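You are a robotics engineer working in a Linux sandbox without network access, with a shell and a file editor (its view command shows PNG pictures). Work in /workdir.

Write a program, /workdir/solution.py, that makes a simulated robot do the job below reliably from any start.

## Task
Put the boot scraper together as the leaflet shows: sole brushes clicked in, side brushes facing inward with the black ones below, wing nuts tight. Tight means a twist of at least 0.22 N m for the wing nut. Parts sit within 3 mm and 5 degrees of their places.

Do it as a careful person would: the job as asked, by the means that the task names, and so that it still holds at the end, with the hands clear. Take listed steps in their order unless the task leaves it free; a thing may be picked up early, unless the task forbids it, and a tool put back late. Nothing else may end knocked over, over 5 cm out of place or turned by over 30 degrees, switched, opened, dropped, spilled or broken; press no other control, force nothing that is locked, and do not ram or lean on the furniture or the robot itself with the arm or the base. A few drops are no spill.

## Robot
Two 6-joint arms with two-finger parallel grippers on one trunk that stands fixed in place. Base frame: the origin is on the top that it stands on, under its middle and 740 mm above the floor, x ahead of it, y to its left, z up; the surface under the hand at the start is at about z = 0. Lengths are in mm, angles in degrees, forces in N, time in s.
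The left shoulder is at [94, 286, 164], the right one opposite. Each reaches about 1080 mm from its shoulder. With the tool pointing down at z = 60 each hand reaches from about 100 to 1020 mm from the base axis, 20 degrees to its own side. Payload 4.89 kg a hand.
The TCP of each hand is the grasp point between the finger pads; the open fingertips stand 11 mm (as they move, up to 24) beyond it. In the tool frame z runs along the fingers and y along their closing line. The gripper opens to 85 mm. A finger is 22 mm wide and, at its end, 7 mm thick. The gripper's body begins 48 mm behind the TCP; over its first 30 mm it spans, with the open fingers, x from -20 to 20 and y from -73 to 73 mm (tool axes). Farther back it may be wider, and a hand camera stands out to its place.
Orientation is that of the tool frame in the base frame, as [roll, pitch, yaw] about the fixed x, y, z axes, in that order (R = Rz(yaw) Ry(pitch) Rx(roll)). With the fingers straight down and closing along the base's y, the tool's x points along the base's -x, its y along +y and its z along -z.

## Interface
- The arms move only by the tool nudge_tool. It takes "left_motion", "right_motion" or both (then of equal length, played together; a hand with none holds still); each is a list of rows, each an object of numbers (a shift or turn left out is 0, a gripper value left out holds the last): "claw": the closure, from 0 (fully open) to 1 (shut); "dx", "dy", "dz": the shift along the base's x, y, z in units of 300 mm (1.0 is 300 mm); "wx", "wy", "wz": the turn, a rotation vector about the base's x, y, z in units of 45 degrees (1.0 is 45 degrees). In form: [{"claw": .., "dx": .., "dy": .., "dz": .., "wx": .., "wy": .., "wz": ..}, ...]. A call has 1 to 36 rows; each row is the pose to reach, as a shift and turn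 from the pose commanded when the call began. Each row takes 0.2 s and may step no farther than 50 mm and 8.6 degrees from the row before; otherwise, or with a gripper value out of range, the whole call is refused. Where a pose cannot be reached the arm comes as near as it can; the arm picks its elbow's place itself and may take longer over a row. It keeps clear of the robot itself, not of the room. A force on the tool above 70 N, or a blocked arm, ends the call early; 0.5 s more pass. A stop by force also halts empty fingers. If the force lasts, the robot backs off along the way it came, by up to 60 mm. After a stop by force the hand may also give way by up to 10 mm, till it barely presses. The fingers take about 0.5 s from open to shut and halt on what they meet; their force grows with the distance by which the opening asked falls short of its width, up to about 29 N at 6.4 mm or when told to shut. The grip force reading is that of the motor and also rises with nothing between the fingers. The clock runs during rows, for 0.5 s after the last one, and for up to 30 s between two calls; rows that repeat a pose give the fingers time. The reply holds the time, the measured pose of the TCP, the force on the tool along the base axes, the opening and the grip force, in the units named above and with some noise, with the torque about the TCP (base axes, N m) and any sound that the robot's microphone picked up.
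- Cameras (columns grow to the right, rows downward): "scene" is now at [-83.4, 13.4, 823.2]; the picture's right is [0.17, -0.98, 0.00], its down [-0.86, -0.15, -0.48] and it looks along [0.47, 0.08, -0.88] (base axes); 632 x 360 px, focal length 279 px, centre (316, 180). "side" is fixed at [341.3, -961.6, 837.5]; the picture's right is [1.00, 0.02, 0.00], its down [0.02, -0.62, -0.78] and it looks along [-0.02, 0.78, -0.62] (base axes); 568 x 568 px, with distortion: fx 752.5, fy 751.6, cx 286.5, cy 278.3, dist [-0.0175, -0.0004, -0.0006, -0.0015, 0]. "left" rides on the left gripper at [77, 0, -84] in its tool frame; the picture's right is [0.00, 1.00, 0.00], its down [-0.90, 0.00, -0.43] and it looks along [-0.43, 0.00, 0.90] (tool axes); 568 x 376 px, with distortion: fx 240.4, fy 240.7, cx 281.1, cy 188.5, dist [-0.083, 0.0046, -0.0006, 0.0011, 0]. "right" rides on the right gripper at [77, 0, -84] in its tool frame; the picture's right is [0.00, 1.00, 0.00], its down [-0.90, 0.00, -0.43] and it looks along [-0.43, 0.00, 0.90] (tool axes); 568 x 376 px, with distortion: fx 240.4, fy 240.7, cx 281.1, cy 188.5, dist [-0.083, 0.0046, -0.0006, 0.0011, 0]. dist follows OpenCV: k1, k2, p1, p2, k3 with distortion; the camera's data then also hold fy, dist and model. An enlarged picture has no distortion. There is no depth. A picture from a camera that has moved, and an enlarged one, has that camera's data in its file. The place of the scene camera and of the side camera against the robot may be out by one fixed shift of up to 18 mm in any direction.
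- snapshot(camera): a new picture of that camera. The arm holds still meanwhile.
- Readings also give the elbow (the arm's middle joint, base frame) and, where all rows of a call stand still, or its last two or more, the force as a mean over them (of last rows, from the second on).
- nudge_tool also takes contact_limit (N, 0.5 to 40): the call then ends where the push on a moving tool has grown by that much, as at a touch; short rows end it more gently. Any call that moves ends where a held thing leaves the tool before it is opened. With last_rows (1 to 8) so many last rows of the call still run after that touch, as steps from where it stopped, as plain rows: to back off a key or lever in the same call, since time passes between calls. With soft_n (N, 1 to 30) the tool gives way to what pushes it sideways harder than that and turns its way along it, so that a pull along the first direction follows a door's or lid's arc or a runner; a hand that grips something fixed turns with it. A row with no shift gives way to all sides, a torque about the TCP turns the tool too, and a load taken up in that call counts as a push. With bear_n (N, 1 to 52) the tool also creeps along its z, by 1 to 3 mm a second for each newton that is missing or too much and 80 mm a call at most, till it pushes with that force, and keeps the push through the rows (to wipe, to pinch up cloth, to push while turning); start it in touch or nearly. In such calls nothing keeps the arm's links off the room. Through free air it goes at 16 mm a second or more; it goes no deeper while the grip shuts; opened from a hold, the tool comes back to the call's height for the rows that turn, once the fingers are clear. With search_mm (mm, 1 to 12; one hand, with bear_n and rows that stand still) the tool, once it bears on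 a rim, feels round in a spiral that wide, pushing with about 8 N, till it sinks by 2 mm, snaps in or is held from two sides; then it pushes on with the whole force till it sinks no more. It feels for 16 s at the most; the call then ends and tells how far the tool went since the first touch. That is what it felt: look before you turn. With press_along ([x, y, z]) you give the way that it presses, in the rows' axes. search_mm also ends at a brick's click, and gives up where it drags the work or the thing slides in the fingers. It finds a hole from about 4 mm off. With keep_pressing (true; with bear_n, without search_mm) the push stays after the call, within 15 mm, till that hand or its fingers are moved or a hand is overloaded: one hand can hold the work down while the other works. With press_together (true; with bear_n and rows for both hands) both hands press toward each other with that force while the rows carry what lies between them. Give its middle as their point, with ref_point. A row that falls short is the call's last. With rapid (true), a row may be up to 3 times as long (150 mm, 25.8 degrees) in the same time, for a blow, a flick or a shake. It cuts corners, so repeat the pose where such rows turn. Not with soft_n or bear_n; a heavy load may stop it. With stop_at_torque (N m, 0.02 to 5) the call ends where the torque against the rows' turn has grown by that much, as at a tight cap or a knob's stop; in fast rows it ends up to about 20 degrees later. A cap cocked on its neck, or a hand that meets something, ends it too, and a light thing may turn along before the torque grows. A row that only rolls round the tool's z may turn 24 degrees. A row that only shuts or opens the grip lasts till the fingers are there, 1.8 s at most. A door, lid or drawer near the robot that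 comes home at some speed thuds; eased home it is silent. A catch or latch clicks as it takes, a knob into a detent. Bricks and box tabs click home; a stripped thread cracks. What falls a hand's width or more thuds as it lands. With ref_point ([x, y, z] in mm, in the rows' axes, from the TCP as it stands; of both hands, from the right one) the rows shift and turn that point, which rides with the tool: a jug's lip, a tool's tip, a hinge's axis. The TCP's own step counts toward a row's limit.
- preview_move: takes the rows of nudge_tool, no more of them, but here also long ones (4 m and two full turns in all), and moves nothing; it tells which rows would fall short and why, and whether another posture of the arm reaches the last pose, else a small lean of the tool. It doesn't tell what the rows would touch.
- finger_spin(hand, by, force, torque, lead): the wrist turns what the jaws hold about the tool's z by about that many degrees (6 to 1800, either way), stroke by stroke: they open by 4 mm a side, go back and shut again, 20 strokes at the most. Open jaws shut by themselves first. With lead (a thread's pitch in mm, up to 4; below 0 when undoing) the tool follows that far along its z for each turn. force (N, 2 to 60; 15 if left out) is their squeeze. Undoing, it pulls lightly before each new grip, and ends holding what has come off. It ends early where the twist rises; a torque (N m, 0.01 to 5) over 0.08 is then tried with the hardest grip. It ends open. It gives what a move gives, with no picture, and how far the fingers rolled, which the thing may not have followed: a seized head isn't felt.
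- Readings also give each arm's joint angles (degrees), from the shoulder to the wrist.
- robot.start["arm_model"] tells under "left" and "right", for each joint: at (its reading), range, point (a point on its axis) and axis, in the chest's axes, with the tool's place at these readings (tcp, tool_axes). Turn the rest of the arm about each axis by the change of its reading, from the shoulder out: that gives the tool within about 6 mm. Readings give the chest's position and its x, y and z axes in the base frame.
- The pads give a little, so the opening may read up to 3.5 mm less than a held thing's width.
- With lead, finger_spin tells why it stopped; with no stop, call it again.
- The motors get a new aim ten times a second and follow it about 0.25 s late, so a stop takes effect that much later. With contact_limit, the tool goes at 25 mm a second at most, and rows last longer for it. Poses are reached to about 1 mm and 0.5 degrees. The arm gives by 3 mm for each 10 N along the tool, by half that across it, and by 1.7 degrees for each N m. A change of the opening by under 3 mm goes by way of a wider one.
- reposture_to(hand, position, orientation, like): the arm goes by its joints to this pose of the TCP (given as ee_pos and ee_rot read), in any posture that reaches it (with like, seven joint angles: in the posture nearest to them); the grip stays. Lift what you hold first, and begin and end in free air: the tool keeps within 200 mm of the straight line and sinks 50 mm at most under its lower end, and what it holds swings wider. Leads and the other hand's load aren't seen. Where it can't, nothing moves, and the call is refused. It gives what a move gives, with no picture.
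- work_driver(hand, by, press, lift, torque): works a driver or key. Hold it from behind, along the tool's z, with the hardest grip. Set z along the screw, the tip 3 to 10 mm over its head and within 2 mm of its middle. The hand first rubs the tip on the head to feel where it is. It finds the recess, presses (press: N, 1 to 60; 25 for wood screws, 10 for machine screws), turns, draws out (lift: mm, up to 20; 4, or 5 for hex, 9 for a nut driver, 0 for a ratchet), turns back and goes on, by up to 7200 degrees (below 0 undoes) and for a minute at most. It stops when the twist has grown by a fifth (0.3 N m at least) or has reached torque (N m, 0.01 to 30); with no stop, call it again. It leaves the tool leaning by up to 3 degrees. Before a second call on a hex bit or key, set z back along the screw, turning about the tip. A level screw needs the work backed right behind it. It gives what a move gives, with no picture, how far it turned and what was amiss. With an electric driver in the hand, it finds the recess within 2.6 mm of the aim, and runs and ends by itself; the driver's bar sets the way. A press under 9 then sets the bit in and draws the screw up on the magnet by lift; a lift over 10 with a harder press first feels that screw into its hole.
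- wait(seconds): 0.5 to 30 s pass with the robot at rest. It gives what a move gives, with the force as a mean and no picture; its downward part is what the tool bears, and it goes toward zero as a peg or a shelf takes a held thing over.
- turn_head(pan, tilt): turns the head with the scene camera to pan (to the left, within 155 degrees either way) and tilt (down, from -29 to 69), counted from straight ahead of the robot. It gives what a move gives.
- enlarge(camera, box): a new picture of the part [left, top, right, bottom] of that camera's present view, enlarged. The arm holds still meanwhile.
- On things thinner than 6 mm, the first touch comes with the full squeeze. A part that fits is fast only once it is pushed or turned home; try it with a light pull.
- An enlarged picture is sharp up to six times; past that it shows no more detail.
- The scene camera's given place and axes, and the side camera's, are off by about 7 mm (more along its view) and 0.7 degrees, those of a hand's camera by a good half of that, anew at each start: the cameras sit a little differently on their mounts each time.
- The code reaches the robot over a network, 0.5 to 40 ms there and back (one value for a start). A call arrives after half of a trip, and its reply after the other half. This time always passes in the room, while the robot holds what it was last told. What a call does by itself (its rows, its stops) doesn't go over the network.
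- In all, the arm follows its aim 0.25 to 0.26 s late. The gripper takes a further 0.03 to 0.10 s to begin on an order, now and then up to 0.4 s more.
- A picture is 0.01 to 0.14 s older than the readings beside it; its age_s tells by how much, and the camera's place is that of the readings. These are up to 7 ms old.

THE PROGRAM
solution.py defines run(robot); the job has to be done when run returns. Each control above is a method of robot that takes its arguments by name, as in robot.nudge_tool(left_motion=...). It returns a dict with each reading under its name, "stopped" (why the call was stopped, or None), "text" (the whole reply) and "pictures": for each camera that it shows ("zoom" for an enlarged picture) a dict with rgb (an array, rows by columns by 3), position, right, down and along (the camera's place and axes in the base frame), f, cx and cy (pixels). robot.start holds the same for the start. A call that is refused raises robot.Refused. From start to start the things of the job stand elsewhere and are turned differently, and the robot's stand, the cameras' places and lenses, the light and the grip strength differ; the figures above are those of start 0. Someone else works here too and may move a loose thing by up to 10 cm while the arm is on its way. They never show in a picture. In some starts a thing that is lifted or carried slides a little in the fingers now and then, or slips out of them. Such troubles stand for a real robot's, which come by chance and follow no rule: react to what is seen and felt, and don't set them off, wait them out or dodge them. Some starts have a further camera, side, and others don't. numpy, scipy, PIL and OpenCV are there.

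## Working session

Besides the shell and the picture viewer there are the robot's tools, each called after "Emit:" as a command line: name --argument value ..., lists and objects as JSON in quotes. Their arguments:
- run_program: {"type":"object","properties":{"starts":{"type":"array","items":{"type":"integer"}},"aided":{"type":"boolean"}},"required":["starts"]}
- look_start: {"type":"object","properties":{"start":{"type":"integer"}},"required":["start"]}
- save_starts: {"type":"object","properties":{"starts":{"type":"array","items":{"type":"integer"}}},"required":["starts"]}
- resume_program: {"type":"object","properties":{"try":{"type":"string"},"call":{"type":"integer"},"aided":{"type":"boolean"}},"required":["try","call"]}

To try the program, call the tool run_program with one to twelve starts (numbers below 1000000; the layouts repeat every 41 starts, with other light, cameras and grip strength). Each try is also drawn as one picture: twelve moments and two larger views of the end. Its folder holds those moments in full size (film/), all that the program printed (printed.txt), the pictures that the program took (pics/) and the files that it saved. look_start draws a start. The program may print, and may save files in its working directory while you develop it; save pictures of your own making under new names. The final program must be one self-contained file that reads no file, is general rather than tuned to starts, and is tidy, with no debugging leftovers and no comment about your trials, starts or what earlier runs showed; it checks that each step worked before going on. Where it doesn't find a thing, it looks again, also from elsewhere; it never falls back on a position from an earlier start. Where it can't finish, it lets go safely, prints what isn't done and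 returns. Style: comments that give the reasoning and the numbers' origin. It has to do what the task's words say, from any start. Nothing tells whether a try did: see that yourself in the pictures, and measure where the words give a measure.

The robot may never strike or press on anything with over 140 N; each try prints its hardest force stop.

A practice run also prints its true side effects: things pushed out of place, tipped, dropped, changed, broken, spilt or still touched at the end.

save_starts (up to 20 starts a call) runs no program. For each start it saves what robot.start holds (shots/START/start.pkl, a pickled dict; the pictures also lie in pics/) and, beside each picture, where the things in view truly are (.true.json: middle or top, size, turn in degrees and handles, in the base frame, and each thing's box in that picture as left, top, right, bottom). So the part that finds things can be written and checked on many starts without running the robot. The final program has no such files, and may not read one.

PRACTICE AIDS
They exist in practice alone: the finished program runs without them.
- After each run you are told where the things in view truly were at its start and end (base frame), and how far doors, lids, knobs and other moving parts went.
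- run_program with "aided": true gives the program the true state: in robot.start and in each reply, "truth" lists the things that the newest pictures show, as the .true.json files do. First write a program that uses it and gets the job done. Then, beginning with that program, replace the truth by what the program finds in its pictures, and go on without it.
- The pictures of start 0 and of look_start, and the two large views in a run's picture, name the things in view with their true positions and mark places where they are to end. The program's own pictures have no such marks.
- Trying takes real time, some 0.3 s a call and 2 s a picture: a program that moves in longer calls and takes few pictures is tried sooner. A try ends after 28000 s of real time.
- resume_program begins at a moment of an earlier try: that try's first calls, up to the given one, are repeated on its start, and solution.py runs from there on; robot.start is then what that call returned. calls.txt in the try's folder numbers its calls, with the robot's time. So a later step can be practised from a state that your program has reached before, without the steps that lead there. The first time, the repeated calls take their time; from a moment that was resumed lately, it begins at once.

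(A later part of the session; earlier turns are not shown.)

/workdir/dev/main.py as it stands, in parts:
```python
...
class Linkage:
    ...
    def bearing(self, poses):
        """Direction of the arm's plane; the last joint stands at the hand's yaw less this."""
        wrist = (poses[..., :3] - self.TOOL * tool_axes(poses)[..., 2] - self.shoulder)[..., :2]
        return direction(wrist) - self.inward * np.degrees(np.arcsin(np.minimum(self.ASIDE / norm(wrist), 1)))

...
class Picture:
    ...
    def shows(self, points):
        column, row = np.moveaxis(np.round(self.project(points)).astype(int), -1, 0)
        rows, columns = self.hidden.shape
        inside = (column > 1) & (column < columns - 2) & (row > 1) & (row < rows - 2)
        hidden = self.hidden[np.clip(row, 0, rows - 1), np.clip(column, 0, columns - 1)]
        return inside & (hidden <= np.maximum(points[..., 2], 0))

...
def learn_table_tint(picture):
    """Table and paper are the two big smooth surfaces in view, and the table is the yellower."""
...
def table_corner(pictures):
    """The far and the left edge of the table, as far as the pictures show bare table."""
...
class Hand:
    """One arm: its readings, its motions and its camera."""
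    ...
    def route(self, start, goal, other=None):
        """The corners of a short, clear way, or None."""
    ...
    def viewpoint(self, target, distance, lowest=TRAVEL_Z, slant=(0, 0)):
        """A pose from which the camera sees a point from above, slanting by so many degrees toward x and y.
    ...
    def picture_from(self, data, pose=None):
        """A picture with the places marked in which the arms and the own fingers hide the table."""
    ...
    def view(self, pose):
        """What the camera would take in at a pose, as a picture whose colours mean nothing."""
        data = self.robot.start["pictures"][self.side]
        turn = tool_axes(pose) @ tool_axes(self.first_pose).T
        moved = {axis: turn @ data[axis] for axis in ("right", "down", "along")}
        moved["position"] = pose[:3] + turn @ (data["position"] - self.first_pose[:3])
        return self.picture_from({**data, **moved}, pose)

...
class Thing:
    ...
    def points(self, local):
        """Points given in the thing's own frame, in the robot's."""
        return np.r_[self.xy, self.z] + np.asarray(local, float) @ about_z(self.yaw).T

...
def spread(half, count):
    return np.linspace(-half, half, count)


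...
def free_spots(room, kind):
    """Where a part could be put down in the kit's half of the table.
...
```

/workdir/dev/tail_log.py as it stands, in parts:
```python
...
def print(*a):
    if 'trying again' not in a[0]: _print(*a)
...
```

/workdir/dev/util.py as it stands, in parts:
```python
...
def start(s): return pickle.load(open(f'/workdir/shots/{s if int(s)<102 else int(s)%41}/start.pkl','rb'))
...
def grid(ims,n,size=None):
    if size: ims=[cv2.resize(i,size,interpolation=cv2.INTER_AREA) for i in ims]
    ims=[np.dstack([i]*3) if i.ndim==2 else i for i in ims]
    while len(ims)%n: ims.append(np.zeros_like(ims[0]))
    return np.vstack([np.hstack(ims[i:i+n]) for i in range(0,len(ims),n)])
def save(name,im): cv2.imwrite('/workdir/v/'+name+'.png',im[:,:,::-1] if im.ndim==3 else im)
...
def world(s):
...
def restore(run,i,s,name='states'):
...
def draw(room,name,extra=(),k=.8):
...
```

View /workdir/v/a.png

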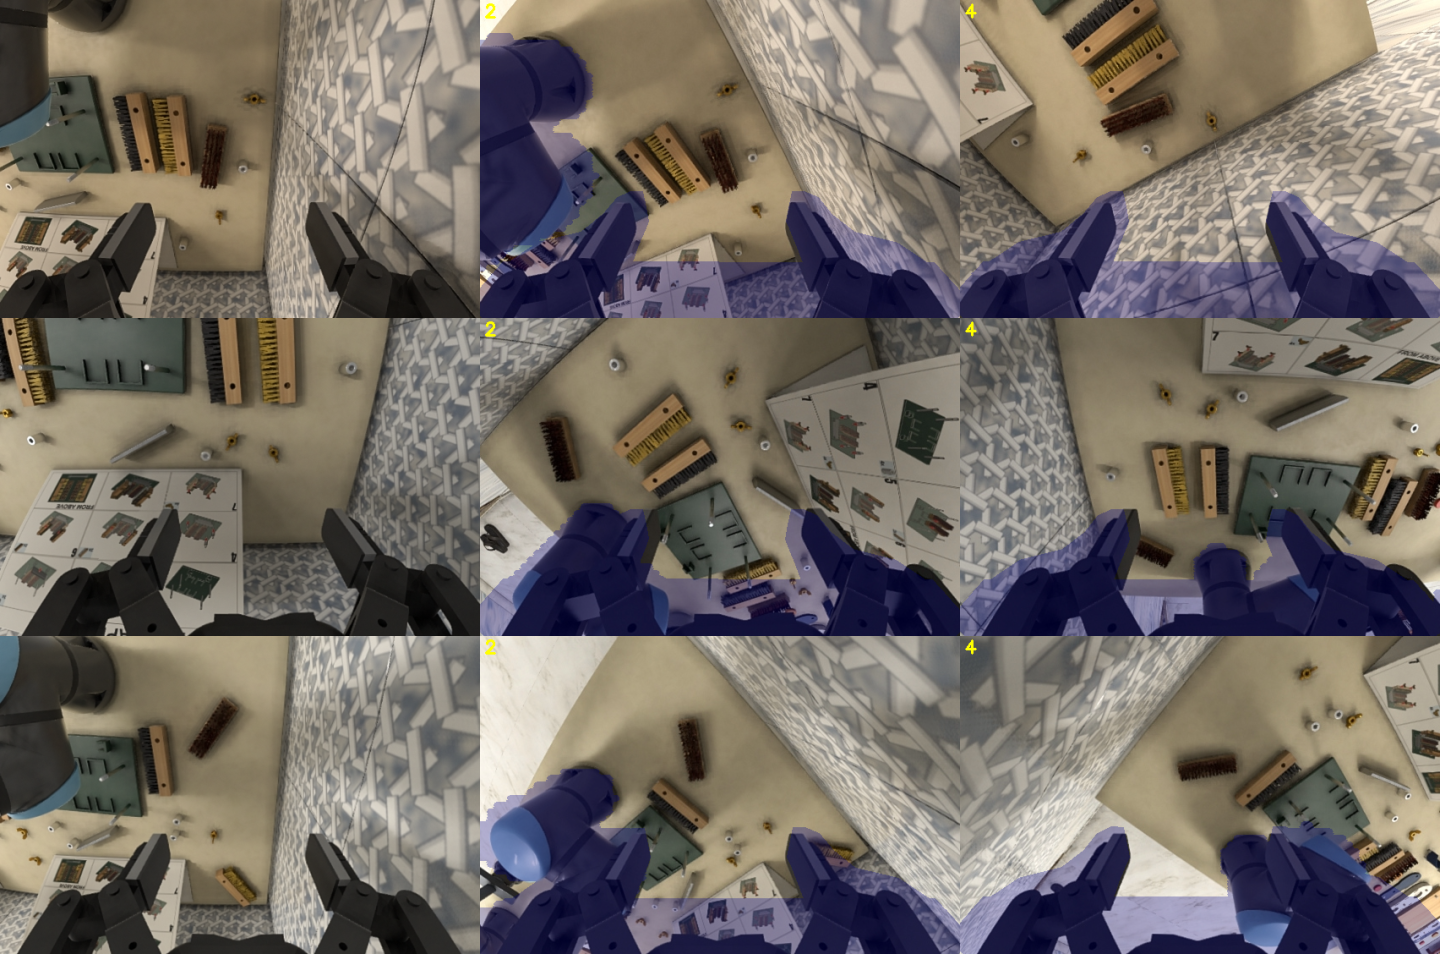

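```bash
cd /workdir/dev; cat > t61.py <<'E'
from util import *; import main as M, itertools
np.set_printoptions(precision=0,suppress=True,linewidth=200)
for s in [1,42,83,3,44,85,12,53,94,18,59,100,20,25,66,26,67,27,68,5,46]:
    room,H=world(s%41); base=room.base; room.base=None; room.loose=[]; room.clutter=[]; room.fixtures=[]
    class R: start=start(s)
    L,Rr=M.Hand(R,'left',room),M.Hand(R,'right',room); L.other,Rr.other=Rr,L
    first=[h.picture_from(R.start['pictures'][h.side]) for h in (L,Rr)]
    for p in first: M.learn_table_tint(p)
    true=room.corner; room.corner=M.table_corner(first)
    L.berth=L.pose
    pts=base.points(np.c_[M.grid(M.spread(130,9),M.spread(108,9)),np.full(81,13)])
    cov=first[0].shows(pts); out=['%.2f'%cov.mean()]
    for sl in((0,0),(20,-15)):
        v=Rr.viewpoint(np.r_[260,420,20.],400,300,sl)
        if v is None or not Rr.route(Rr.aim,v[0],L.pose): out.append('none'); continue
        c=Rr.view(v[0]).shows(pts); cov|=c; out.append('off %.0f own %.2f all %.2f'%(v[1],c.mean(),cov.mean()))
    print(s,'bearing %.0f'%L.arm.bearing(L.pose),room.corner-true,*out)
E
python3 t61.py; cat > t62.py <<'E'
from util import *; import main as M
room,H,d=restore('032_start66',0,66); print(d['hands'][1]['grip'],d['hands'][1]['pose'],len(room.clutter))
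a=draw(room,None,k=.8); save('a',a)
print(len(M.free_spots(room,M.YELLOW)),[ (p.xy,p.yaw) for p in M.free_spots(room,M.YELLOW)])
E
python3 t62.py
```

```text
1 bearing 35 [1. 4.] 0.44 off 0 own 0.86 all 0.86 off 6 own 1.00 all 1.00
42 bearing 37 [8. 0.] 0.86 off 12 own 0.79 all 0.89 off 6 own 1.00 all 1.00
83 bearing 39 [ 0. -8.] 0.57 off 0 own 0.84 all 0.84 off 6 own 0.99 all 1.00
3 bearing 102 [0. 4.] 0.15 off 22 own 0.98 all 0.99 off 6 own 0.96 all 1.00
44 bearing 99 [-4.  4.] 0.19 off 16 own 0.91 all 0.96 off 6 own 0.96 all 1.00
85 bearing 100 [0. 0.] 0.23 off 16 own 0.94 all 0.95 off 6 own 0.96 all 1.00
12 bearing 38 [ 0. -8.] 0.94 off 12 own 0.79 all 0.94 off 6 own 0.98 all 1.00
53 bearing 74 [ 0. -4.] 0.52 off 12 own 0.81 all 0.89 off 6 own 0.96 all 1.00
94 bearing 101 [ 0. -4.] 0.00 off 22 own 0.91 all 0.91 off 6 own 0.98 all 1.00
18 bearing 99 [ 0. 12.] 0.27 off 16 own 0.89 all 0.94 off 6 own 0.96 all 1.00
59 bearing 27 [ -4. -16.] 0.56 off 12 own 0.94 all 0.94 off 2 own 1.00 all 1.00
100 bearing 73 [-4.  0.] 0.81 off 12 own 0.79 all 0.90 off 6 own 0.93 all 1.00
20 bearing 33 [4. 4.] 0.37 off 0 own 0.99 all 0.99 off 6 own 1.00 all 1.00
25 bearing 39 [  4. -12.] 0.33 off 0 own 1.00 all 1.00 off 6 own 1.00 all 1.00
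66 bearing 37 [-4. -0.] 0.78 off 0 own 1.00 all 1.00 off 6 own 1.00 all 1.00
26 bearing 88 [-4.  0.] 1.00 off 12 own 0.81 all 1.00 off 6 own 0.83 all 1.00
67 bearing 89 [ 0. -8.] 1.00 off 12 own 0.80 all 1.00 off 6 own 0.83 all 1.00
27 bearing 39 [-4. -8.] 0.78 off 0 own 0.91 all 0.91 off 6 own 0.99 all 0.99
68 bearing 89 [0. 0.] 0.54 off 12 own 0.79 all 0.93 off 6 own 0.93 all 1.00
5 bearing 74 [-8.  0.] 0.72 off 12 own 0.84 all 0.96 off 6 own 0.90 all 1.00
46 bearing 41 [ 8. -4.] 1.00 off 12 own 0.90 all 1.00 off 6 own 0.90 all 1.00
('yellow side brush', array([ 4.83580610e+00, -9.02862860e-16,  3.06000000e+01,  4.40872848e-15,
        2.40000000e+01,  1.80000000e+02]), 66, 53.0) [616.9        127.4        180.5         17.04538918 -16.75417441
  45.04232897] 10
168 [(array([195., 381.]), 90), (array([170., 431.]), 90), (array([170., 406.]), 90), (array([195., 356.]), 90), (array([170., 381.]), 90), (array([170., 456.]), 90), (array([195., 406.]), 90), (array([170., 356.]), 135), (array([170., 356.]), 90), (array([170., 506.]), 90), (array([170., 381.]), 135), (array([170., 481.]), 90), (array([195., 431.]), 90), (array([170., 406.]), 135), (array([170., 306.]), 45), (array([195., 356.]), 135), (array([170., 431.]), 135), (array([170., 331.]), 45), (array([145., 456.]), 135), (array([145., 456.]), 90), (array([145., 481.]), 90), (array([145., 431.]), 135), (array([145., 431.]), 90), (array([145., 481.]), 135), (array([145., 506.]), 90), (array([170., 356.]), 45), (array([145., 406.]), 90), (array([145., 406.]), 135), (array([145., 406.]), 45), (array([145., 531.]), 90), (array([145., 381.]), 135), (array([145., 381.]), 90), (array([145., 381.]), 45), (array([170., 456.]), 135), (array([170., 531.]), 90), (array([145., 381.]), 0), (array([145., 356.]), 45), (array([145.,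 356.]), 0), (array([145., 356.]), 135), (array([145., 356.]), 90), (array([170., 331.]), 0), (array([170., 381.]), 45), (array([145., 431.]), 45), (array([170., 331.]), 90), (array([145., 331.]), 90), (array([145., 331.]), 45), (array([145., 331.]), 0), (array([145., 506.]), 135), (array([170., 306.]), 0), (array([145., 406.]), 0), (array([170., 356.]), 0), (array([145., 306.]), 90), (array([145., 306.]), 45), (array([620., 806.]), 90), (array([170., 281.]), 45), (array([145., 281.]), 90), (array([145., 281.]), 45), (array([145., 456.]), 45), (array([620., 806.]), 135), (array([645., 806.]), 90), (array([145., 531.]), 45), (array([595., 831.]), 135), (array([145., 431.]), 0), (array([620., 831.]), 135), (array([145., 531.]), 135), (array([145., 556.]), 90), (array([645., 781.]), 45), (array([645., 781.]), 135), (array([145., 481.]), 45), (array([120., 456.]), 135), (array([120., 456.]), 90), (array([120., 456.]), 45), (array([120., 456.]), 0), (array([120., 481.]), 90), (array([120., 481.]), 135), (array([120., 481.]), 45), (array([120., 481.]), 0), (array([120., 431.]), 135), (array([120., 431.]), 90), (array([120., 431.]), 0), (array([120., 431.]), 45), (array([120., 506.]), 45), (array([120., 506.]), 90), (array([120., 506.]), 135), (array([145., 456.]), 0), (array([145., 606.]), 90), (array([120., 406.]), 90), (array([120., 406.]), 135), (array([120., 406.]), 45), (array([120., 406.]), 0), (array([120., 531.]), 90), (array([120., 531.]), 135), (array([120., 531.]), 45), (array([145., 581.]), 90), (array([645., 806.]), 45), (array([645., 806.]), 135), (array([120., 381.]), 45), (array([120., 381.]), 135), (array([120., 381.]), 90), (array([120., 381.]), 0), (array([595., 781.]), 90), (array([145., 606.]), 135), (array([145., 306.]), 0), (array([120., 556.]), 135), (array([120.,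 556.]), 90), (array([145., 506.]), 45), (array([145., 256.]), 90), (array([145., 556.]), 135), (array([145., 331.]), 135), (array([620., 781.]), 45), (array([595., 806.]), 90), (array([120., 356.]), 135), (array([120., 356.]), 90), (array([120., 356.]), 0), (array([120., 356.]), 45), (array([620., 831.]), 90), (array([120., 581.]), 135), (array([120., 581.]), 90), (array([620., 781.]), 90), (array([120., 506.]), 0), (array([595., 806.]), 135), (array([645., 831.]), 135), (array([645., 831.]), 45), (array([120., 331.]), 45), (array([120., 331.]), 135), (array([120., 331.]), 90), (array([120., 331.]), 0), (array([620., 731.]), 0), (array([145., 631.]), 90), (array([120., 606.]), 90), (array([120., 606.]), 135), (array([645., 831.]), 90), (array([145., 581.]), 135), (array([645., 781.]), 90), (array([120., 306.]), 45), (array([120., 306.]), 90), (array([120., 306.]), 0), (array([645., 731.]), 0), (array([120., 631.]), 90), (array([620., 781.]), 135), (array([120., 556.]), 0), (array([595., 831.]), 90), (array([120., 281.]), 90), (array([120., 281.]), 45), (array([120., 531.]), 0), (array([645., 756.]), 0), (array([570., 831.]), 135), (array([145., 256.]), 45), (array([120., 256.]), 45), (array([645., 781.]), 0), (array([120., 306.]), 135), (array([620., 831.]), 0), (array([645., 806.]), 0), (array([120., 256.]), 90), (array([120., 556.]), 45), (array([645., 831.]), 0), (array([120., 281.]), 135), (array([120., 581.]), 0), (array([120., 256.]), 135), (array([120., 656.]), 45), (array([120., 231.]), 45), (array([120., 631.]), 135), (array([120., 631.]), 45), (array([120., 281.]), 0), (array([120., 606.]), 45), (array([120., 231.]), 135), (array([120., 206.]), 45), (array([120., 681.]), 135)]
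```

View /workdir/v/a.png

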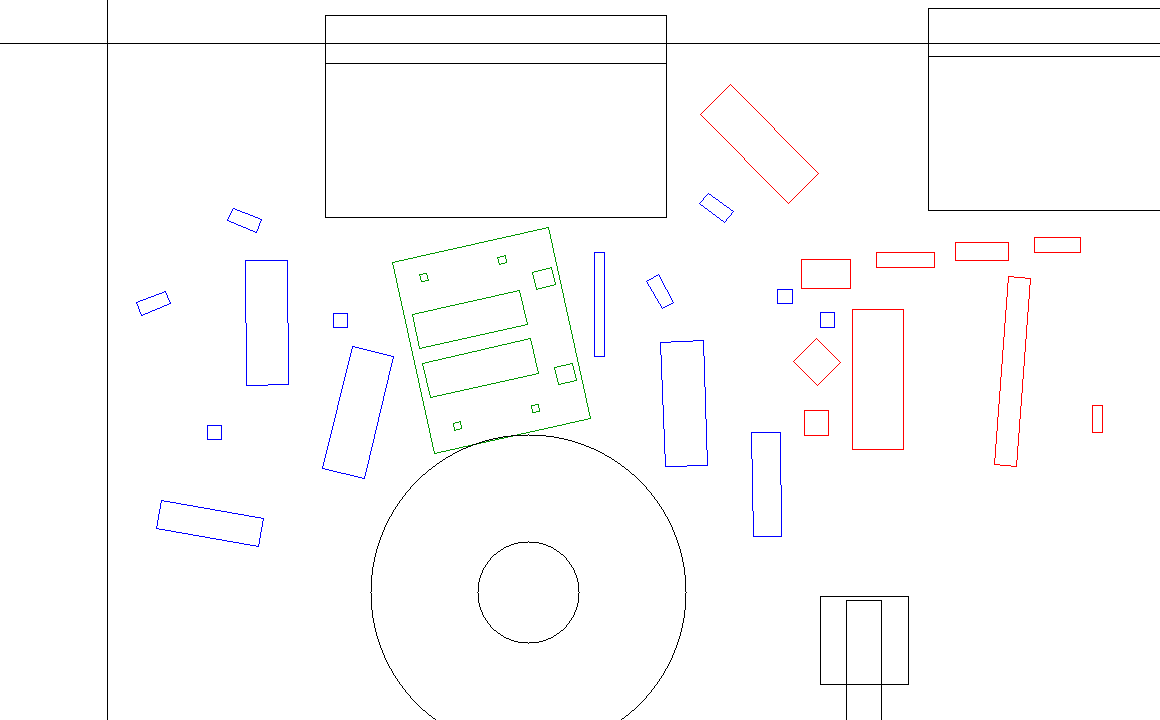

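```bash
cd /workdir; wc -l src/*.py; cat dev/build.sh; cat dev/ed.py; cat dev/tail_log.py
```

```text
    24 src/p0_head.py
    95 src/p1_geom.py
   126 src/p2_room.py
   139 src/p3_picture.py
   332 src/p4_hand.py
   158 src/p5_things.py
   264 src/p6_find.py
   144 src/p7_fit.py
   274 src/p8_grip.py
   306 src/p90_look.py
   360 src/p91_handle.py
   117 src/p92_job.py
  2339 total
#!/bin/bash
# usage: build.sh [tail.py]
cd /workdir/src; cat p[0-9]*.py > /workdir/dev/main.py
cp /workdir/dev/main.py /workdir/solution.py
if [ -n "$1" ]; then cat /workdir/dev/$1 >> /workdir/solution.py; fi
import re,os
os.chdir('/workdir/src')
def sub(f,a,b,n=1):
    s=open(f).read(); assert s.count(a)>=1,(f,a); open(f,'w').write(s.replace(a,b,n))
def func(f,name,new):
    s=open(f).read()
    m=re.search(r'^def %s\(.*?\n(?=\n\n\S|\n*\Z)'%name,s,re.S|re.M); assert m,name
    open(f,'w').write(s[:m.start()]+new.lstrip('\n')+s[m.end():])

import pickle, time, traceback
np.set_printoptions(precision=1,suppress=True,linewidth=200)
OUT=open('log.txt','w',buffering=1); CALLS=open('all.txt','w',buffering=1)
NAMES={'sole brush':SOLE,'scraper bar':BAR,'spacer sleeve':SLEEVE,'stiff side brush':BLACK,'soft side brush':YELLOW,'wing nut':NUT,'scraper base':BASE}
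G=dict(n=0,t=0,truth=[],pics=[],tag='',real=time.time())
_print=print
def print(*a):
    if 'trying again' not in a[0]: _print(*a)
def say(*a):
    s='%4d %5.0f '%(G['n'],G['t'])+' '.join(('%.2f'%x if isinstance(x,(float,np.floating)) else str(x)) for x in a); _print(s,file=OUT); _print(s,file=CALLS)
class Spy:
    def __init__(s,robot): s.r=robot; s.start=robot.start; s.Refused=robot.Refused
    def __getattr__(s,n):
        def f(**k):
            r=getattr(s.r,n)(**k); G['n']+=1; G['t']=r.get('time_s',G['t'])
            if n in('snapshot','enlarge'): G['truth']=r.get('truth',[])
            if n=='nudge_tool':
                side='left' if 'left_motion' in k else 'right'; rows=k[side+'_motion']
                heard=[l for l in r['text'].splitlines() if l.startswith('heard')]
                _print('   %d %.1f %s r%d'%(G['n'],G['t'],side[0],len(rows)),{a:b for a,b in k.items() if 'motion' not in a} or '',r[side+'_ee_pos'],r[side+'_ee_rot'],'F',r[side+'_wrist_force'],'M',r[side+'_moment'],'w',r[side+'_gripper_width'],(r['stopped'] or '')[:110],heard or '',file=CALLS)
                if 'leant' in r['text']: say('   ! LEANT',[l for l in r['text'].splitlines() if 'leant' in l])
                if heard or (r['stopped'] and not re.search('torque grew|as much as was asked',r['stopped'])): say('   !',heard,r['stopped'])
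                if 'search_mm' in k: say('   search:',[l for l in r['text'].splitlines() if not re.match('(left|right|time|chest|head)',l)])
            return r
        return f
import re
def true(kind,xy):
    c=[t for t in G['truth'] if NAMES.get(t['name']) is kind.standing]
    if not c: return None
    t=min(c,key=lambda t:norm(np.array(t['centre'])-xy))
    return np.array(t['centre'],float),t['yaw']-(90 if kind.standing in (SOLE,BLACK,YELLOW) else 0),t.get('tilt',0)
def off(thing,yaw):
    t=true(thing.kind,thing.points([0,0,thing.kind.height/2]))
    if t is None: return ''
    return 'true-est %s dz %.1f yaw %.1f tilt %s'%((t[0][:2]-thing.xy)@about_z(yaw)[:2,:2],t[0][2]-thing.z-(50 if thing.kind is BASE else thing.kind.height/2),0 if thing.kind is SLEEVE else wrap(t[1]-thing.yaw,180),t[2])
def pack(p,hand,tag,**k):
    return dict(tag=tag,n=G['n'],side=hand.side,pose=hand.pose,width=hand.width,img=cv2.imencode('.jpg',p.rgb,[cv2.IMWRITE_JPEG_QUALITY,97,cv2.IMWRITE_JPEG_SAMPLING_FACTOR,cv2.IMWRITE_JPEG_SAMPLING_FACTOR_444])[1],hidden=np.packbits(p.hidden),
      place=p.given_place,axes=p.given_axes,focal=p.focal,centre=p.centre,dist=p.distortion,mount=hand.camera.mount,tint=hand.camera.table_tint,truth=G['truth'],**k)
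def nm(k): return ('E.' if k is BAR_ON_END else 'U.' if k in UPSIDE_DOWN.values() else 'L.' if k.tipped_from else '')+k.name
def flat(t): return None if t is None else (nm(t.kind),t.xy,t.yaw,t.z)
def brief(p): return '%s%s (%.0f %.0f z%.0f y%.0f) %.2f'%('*'*p.astray,nm(p.kind)[:8],*p.xy,p.z,p.yaw,p.score)
def _pic(name):
    old=getattr(Hand,name)
    def new(self,*a):
        p=old(self,*a); G['pics'].append(pack(p,self,G['tag'],how=name,base=flat(self.room.base),held=flat(self.grip and self.grip.part(self.pose)),arg=G.get('arg'),filled=len(self.room.filled))); return p
    setattr(Hand,name,new)
_pic('zoom'); _pic('snapshot')
def hook(name,before=None,after=None):
    old=globals()[name]
    def new(*a,**k):
        tag=G['tag']; G['tag']=name
        if before: before(*a,**k)
        try: r=old(*a,**k)
        except Trouble as e:
            if not getattr(e,'said',0): say('TROUBLE in',name,':',e); e.said=1
            raise
        finally: G['tag']=tag
        if after: after(r,*a,**k)
        return r
    globals()[name]=new
hook('calibrate',after=lambda r,h:say('calibrate',r,h[0].room.base.xy,h[0].room.base.yaw,h[0].room.base.z,off(h[0].room.base,0)))
hook('survey',after=lambda r,h:say('survey',h[0].room.corner,len(h[0].room.clutter),[(p.kind.name[:4],*np.round(p.xy).astype(int).tolist(),round(float(p.score),2)) for p in h[0].room.loose if p.score<SURE_MATCH[p.kind]],len(h[0].room.loose)))
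hook('look_down',before=lambda h,xy:G.update(arg=xy))
hook('search',before=lambda h,k,n=None:say('search',k.name,n),after=lambda r,h,k,n=None:say('  known',[brief(p) for p in h[0].room.loose if p.kind.standing is k]))
hook('locate_base',before=lambda h,o:G.update(b=h.room.base),after=lambda r,h,o:say('  base',h.room.base.xy-G['b'].xy,h.room.base.yaw-G['b'].yaw,off(h.room.base,0)))
hook('inspect',before=lambda h,p,**k:G.update(arg=flat(p)),after=lambda r,h,p,**k:say('  inspect',r.xy-p.xy,r.yaw-p.yaw,off(r,h.pose[5])))
hook('seen_in_hand',after=lambda r,h:say('  in hand',np.array2string(r,precision=2),'w',h.width,off(h.grip.part(h.pose),h.pose[5])))
hook('pick_up',before=lambda g,p:say('PICK',g.hand.side,brief(p),'local',g.local,'open',g.opening,'cost',g.cost))
hook('put_down',after=lambda r,h,p=None:say('PUT',brief(h.room.loose[-1])))
hook('pull_base',before=lambda h:say('PULL',h[0].room.base.xy,h[0].room.base.yaw),after=lambda r,h:say('  pulled',h[0].room.base.xy,h[0].room.base.yaw))
hook('best_pull',after=lambda r,h,z:say('  plan',r[0],r[1],r[2].side,r[3],'->',towed(h[0].room.base,r[0],r[1])[-1].xy,towed(h[0].room.base,r[0],r[1])[-1].yaw))
hook('look_about')
hook('find_base',after=lambda r,room,*a:room.base is None and say('first base',r and brief(r),r and off(r,0)))
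_fb=fit_base
def fit_base(b,s,c=()):
    r=_fb(b,s,c)
    if c: say('  fit',[[round(float(norm(x.miss(r))),1) for x in s if x.picture.camera is k] for k in c],[k.mount for k in c],off(r,0))
    return r
G['states']=[]
def state(H):
    r=H[0].room
    return dict(n=G['n'],corner=r.corner,fixtures=r.fixtures,clutter=list(r.clutter),base=flat(r.base),loose=[flat(p)+(p.score,p.astray) for p in r.loose],foreign=r.foreign,filled=[[i for i,q in enumerate(itertools.chain(*STEPS)) if q==p][0] for p in r.filled],
        hands=[dict(pose=h.pose,aim=h.aim,shunned=list(h.shunned),grip=h.grip and (h.grip.kind.name,h.grip.local,h.grip.opening,h.grip.width)) for h in H])
class Enough(Exception): pass
def count(*a):
    G['troubles']=G.get('troubles',0)+1
    if a: G['states'].append(state(a[0]))
    if G['troubles']>LIMIT: raise Enough()
hook('line_up'); hook('recover',before=count); hook('advance',before=lambda *a: G['t']>MAXT and (G.update(troubles=99),count()))
hook('slide_in',after=lambda r,h,home:say('  slide',r,h.pose[2]-home[2],'calls',G['n']-G['n0'],'xy',(h.pose-home)[:2]@about_z(home[5])[:2,:2]),before=lambda *a:G.update(n0=G['n']))
hook('thread_on',after=lambda r,h:say('  thread',r,h.pose[2],'calls',G['n']-G['n0']),before=lambda *a:G.update(n0=G['n']))
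LIMIT=12; MAXT=1900
hook('click_in',after=lambda r,h:say('  click',r,h.grip.part(h.pose).z-13))
hook('start_nut',after=lambda r,h:say('  start nut',r,h.grip.part(h.pose).z))
hook('tighten',after=lambda r,h,f:say('  tight',(f[2]-h.pose[2])/.625,h.moment[2]))
hook('look_closely',before=lambda h,p:(G.update(arg=flat(p)),say('CLOSE',brief(p))),after=None)
hook('look_at_end',before=lambda h,p:(G.update(arg=flat(p)),say('END?',brief(p))),after=lambda r,h,p:say('  on end',brief(r),r.xy-p.xy,off(r,r.yaw),true(r.kind,np.r_[r.xy,65])))
hook('press_home',after=lambda r,h,p:r and say('PRESSED',brief(p)))
hook('look_round',before=lambda h,k,xy,reach:G.update(arg=np.r_[xy,reach,list(KIT).index(k)],rounds=G.get('rounds',[])+[state(h)]),after=lambda r,h,k,xy,reach:say('  round',xy,reach,[brief(p)+' '+off(p,p.yaw) for p in r[:2]]))
hook('shove',after=lambda r,h,p:say('SHOVE',r,brief(p)))
hook('press_on',after=lambda r,h,p:say('  press',r,p.kind.name,p.xy))
hook('fit',after=lambda r,h,p,y:say('FITTED',p.kind.name,p.xy))
_run=run
def run(robot):
    try: _run(Spy(robot))
    except Enough: say('ENOUGH'); _print('dev limit')
    except BaseException:
        say(traceback.format_exc()); raise
    finally:
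        say('END cpu',time.process_time(),'real',time.time()-G['real'],'pics',len(G['pics'])); pickle.dump(G['pics'],open('data.pkl','wb')); pickle.dump(G['states'],open('states.pkl','wb')); pickle.dump(G.get('rounds',[]),open('rounds.pkl','wb'))
```

```bash
cd /workdir; cat src/p0_head.py src/p1_geom.py src/p2_room.py
```

```text
"""Puts the boot scraper together with two arms, seeing only through the hand cameras.

The arms first look the table over and learn from the base's studs how their cameras sit. Then
each part in turn, in the leaflet's order, is measured from close by, gripped, brought over its
place by the studs and lowered by feel. What tells that a step has worked is the snap of a sole
brush, the height at which a part comes to rest, and the twist on a wing nut. A part that has
been moved or has fallen is looked for, stood up on the table again, and fitted from there.

Lengths are in mm, angles in degrees, forces in N. A pose of a hand is six numbers: the TCP,
the tool's tilt from straight down (a rotation vector about x and y) and its yaw. At yaw 0 the
fingers close along y and the hand camera is on the robot's side of them.
"""
import copy
import itertools
from dataclasses import dataclass, replace

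import cv2
import numpy as np
from scipy import ndimage
from scipy.optimize import least_squares
from scipy.spatial.transform import Rotation
from scipy.stats import theilslopes

cv2.setNumThreads(1)


# ---------------------------------------------------------------- geometry

UP = np.array([0.0, 0.0, 1.0])
TOOL_DOWN = np.diag([-1.0, 1.0, -1.0])


class Trouble(Exception):
    """A step cannot be finished the way it was begun."""


class BaseLost(Trouble):
    pass


class PartLost(Trouble):
    def __init__(self, message, part):
        super().__init__(message)
        self.part = part


class PartMissing(PartLost):
    """A closer look does not show the part."""


def rotation(vector):
    return Rotation.from_rotvec(vector, degrees=True).as_matrix()


def rotation_vector(matrix):
    return Rotation.from_matrix(matrix).as_rotvec(degrees=True)


def about_z(angle):
    return rotation(np.multiply.outer(angle, UP))


def heading(angle):
    return np.stack([np.cos(np.radians(angle)), np.sin(np.radians(angle))], -1)


def direction(vectors):
    return np.degrees(np.arctan2(vectors[..., 1], vectors[..., 0]))


def wrap(angle, period=360.0):
    return (angle + period / 2) % period - period / 2


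def norm(vectors):
    return np.linalg.norm(vectors, axis=-1)


def near(xy, points, reach):
    """How many of the points lie within reach of a point."""
    return int((norm(np.reshape(points, (-1, 2)) - xy) < reach).sum())


def make_pose(xy, z, yaw, lean=0.0, roll=0.0):
    """lean turns the tool about its closing line (the wrist away from the camera), roll across."""
    tilt = lean * heading(yaw + 90) + roll * heading(yaw)
    return np.array([xy[0], xy[1], z, tilt[0], tilt[1], yaw], float)


def at_height(pose, z):
    return np.r_[pose[:2], z, pose[3:]]


def lift(height):
    """The change of a pose that raises it."""
    return np.r_[height * UP, 0, 0, 0]


def tool_axes(pose):
    pose = np.asarray(pose, float)
    tilt = np.concatenate([pose[..., 3:5], np.zeros_like(pose[..., :1])], -1)
    return rotation(tilt) @ about_z(pose[..., 5]) @ TOOL_DOWN


def pose_from(position, axes):
    axis = np.cross(-UP, axes[:, 2])
    tilt = axis / max(norm(axis), 1e-9) * np.degrees(np.arctan2(norm(axis), -axes[2, 2]))
    level = rotation(-tilt) @ axes @ TOOL_DOWN
    return np.r_[position, tilt[:2], direction(level[:, 0])]


def from_tool(poses, points):
    """Points given in the tool frame, in the base frame, for each of the poses."""
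    return np.asarray(poses)[..., None, :3] + points @ np.swapaxes(tool_axes(poses), -1, -2)


def stride(step):
    """Length of a change of pose; a row allows 50 mm or 8.6 degrees, so a degree counts 5.8."""
    return np.maximum(norm(step[..., :3]), 5.8 * norm(step[..., 3:]))


# ---------------------------------------------------------------- room and arms

def box(xy, yaw, length, width, top, wedge=False):
    """A box that stands on the table; a wedge rises along its length from nothing to its top."""
    slope = heading(np.degrees(np.arctan2(top, length))) if wedge else (0, 0)
    return [xy[0], xy[1], *heading(yaw), length / 2, width / 2, top, *slope]


def box_corners(shape, spare=0.0):
    x, y, cos, sin, half_length, half_width, top = shape[:7]
    local = itertools.product(*np.outer([half_length + spare, half_width + spare], (-1, 1)), (0, top))
    return [x, y, 0] + np.array(list(local)) @ [[cos, sin, 0], [-sin, cos, 0], [0, 0, 1]]


def box_distance(points, boxes):
    """Distance of each point from the nearest of the boxes."""
    x, y, cos, sin, half_length, half_width, top, level, rise = np.asarray(boxes, np.float32).T
    px, py, pz = np.moveaxis(np.asarray(points, np.float32), -1, 0)[..., None]
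    along, across = (px - x) * cos + (py - y) * sin, (py - y) * cos - (px - x) * sin
    outside = np.sqrt(np.maximum(np.abs(along) - half_length, 0) ** 2 + np.maximum(pz - top, 0) ** 2
                      + np.maximum(np.abs(across) - half_width, 0) ** 2)
    return np.maximum(outside, pz * level - (along + half_length) * rise).min(-1)


def on_table(xy):
    return np.concatenate([xy, np.zeros_like(xy[..., :1])], -1)


def sphere_gap(centres, radii, others, other_radii):
    gaps = norm(centres[..., :, None, :] - others[..., None, :, :])
    return (gaps - radii[:, None] - other_radii).min((-1, -2))


def fingertip(width):
    """How far the tips stand beyond the TCP: they swing on 57 mm links, 11 mm when open."""
    return 11 + 57.15 * (np.sqrt(1 - ((width / 2 - 5.75) / 57.15) ** 2) - 0.766)


# Camera, the box opposite it, body, knuckles and fingers as spheres in the tool frame (x, y, z, radius).
HAND_SPHERES = np.array([[82, 0, -107, 30], [-45, 0, -108, 30], [0, 0, -135, 45], [0, 0, -95, 45],
                         [0, -49, -80, 22], [0, 49, -80, 22], [0, -48, -42, 24], [0, 48, -42, 24],
                         [0, -28, 5, 20], [0, 28, 5, 20]], float)
CAMERA_AT = np.array([77.0, 0.0, -84.0])


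class Linkage:
    """Where the links of one arm go for a pose of its hand, with the elbow up.

    The lengths are those of robot.start["arm_model"]. The forearm swings in a plane through the
    first axis; the upper arm and the tool lie 138 and 134 mm beside it, toward the other arm.
    """
    UPPER, FORE, WRIST, TOOL, ASIDE = 425.0, 392.0, 100.0, 242.0, 134.0
    # The upper arm ends in a ball whose middle lies behind the second axis. This heel hangs
    # lower than the tops of the studs, and goes round with the arm.
    HEEL_BACK, HEEL_RADIUS = 28.0, 60.0

    def __init__(self, shoulder):
        self.shoulder = np.asarray(shoulder, float)
        self.inward = -np.sign(self.shoulder[1])

    def bearing(self, poses):
        """Direction of the arm's plane; the last joint stands at the hand's yaw less this."""
        wrist = (poses[..., :3] - self.TOOL * tool_axes(poses)[..., 2] - self.shoulder)[..., :2]
        return direction(wrist) - self.inward * np.degrees(np.arcsin(np.minimum(self.ASIDE / norm(wrist), 1)))

    def unwound(self, poses):
        """The same poses, with the yaw counted the way the last joint gets there."""
        poses = np.array(poses, float)
        bearing = self.bearing(poses)
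        poses[..., 5] = bearing + wrap(poses[..., 5] - bearing)
        return poses

    def heel_gaps(self, directions, boxes):
        """Gaps round the heel at its lowest, when it lies in these directions from the first axis."""
        centres = self.shoulder + on_table(138 * heading(directions)) - self.HEEL_BACK * UP
        return box_distance(centres, boxes) - self.HEEL_RADIUS

    def spheres(self, poses):
        """Centres (pose by sphere), radii, and how far each pose is from what the arm cannot do."""
        poses = np.atleast_2d(poses)
        axes = tool_axes(poses)
        tool = axes[:, :, 2]
        out = np.c_[heading(self.bearing(poses)), np.zeros(len(poses))]
        left = np.cross(UP, out)
        aside = self.inward * left
        wrist2 = poses[:, :3] - self.TOOL * tool
        link = np.cross(tool, left)
        bent = np.degrees(np.arcsin(np.minimum(norm(link), 1)))  # near 0, two joints of the wrist line up
        link /= norm(link)[:, None]
        wrist1 = wrist2 - self.WRIST * link - self.ASIDE * aside
        reach = wrist1 - self.shoulder
        span = norm(reach)
        bend = (self.UPPER ** 2 + span ** 2 - self.FORE ** 2) / (2 * self.UPPER * span)
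        rise = np.arctan2(reach[:, 2], (reach * out).sum(1)) + np.arccos(np.clip(bend, -1, 1))
        elbow = self.shoulder + self.UPPER * (np.cos(rise)[:, None] * out + np.outer(np.sin(rise), UP))
        shoulder = self.shoulder + 0 * out
        heel = shoulder + 138 * aside - (elbow - shoulder) * self.HEEL_BACK / self.UPPER

        def rod(start, end, radius, count):
            shares = np.linspace(0, 1, count)[:, None]
            return start[:, None] + shares * (end - start)[:, None], np.full(count, radius)

        # Radii of the housings, as seen beside lengths that are known.
        root = [rod(shoulder - 140 * UP, shoulder + 20 * UP, 64.0, 3),
                rod(shoulder + 50 * aside, shoulder + 150 * aside, 61.0, 3),
                rod(heel, heel, self.HEEL_RADIUS, 1),
                rod(shoulder + 138 * aside, elbow + 138 * aside, 52.0, 10)]
        middle = [rod(elbow + 20 * aside, elbow + 147 * aside, 60.0, 3),
                  rod(elbow + 7 * aside, wrist1 + 7 * aside, 42.0, 10)]
        end = [rod(wrist1 - 13 * aside, wrist1 + 90 * aside, 44.0, 3),
               rod(wrist2 - 110 * link, wrist2, 44.0, 3),
               rod(wrist2 - 20 * tool, wrist2 + 60 * tool, 44.0, 3),
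               (from_tool(poses, HAND_SPHERES[:, :3]), HAND_SPHERES[:, 3])]

        def joined(rods):
            return np.concatenate([c for c, _ in rods], 1), np.concatenate([r for _, r in rods])

        # The last joint ends at 175 degrees and the elbow's ends leave a span of 118 to 817 mm.
        # preview_move refuses poses in which these spheres come within 25 mm of the arm's own root.
        spin = np.degrees(np.arccos(np.clip(-(axes[:, :, 0] * link).sum(1), -1, 1)))
        slack = np.min([2 * (168 - spin), 2 * (810 - span), span - 130, 2 * (175 - np.degrees(rise)),
                        2 * (bent - 25), norm((wrist2 - self.shoulder)[:, :2]) - self.ASIDE - 20,
                        sphere_gap(*joined(end), *joined(root)) - 25], 0)
        return (*joined(root + middle + end), slack)
```

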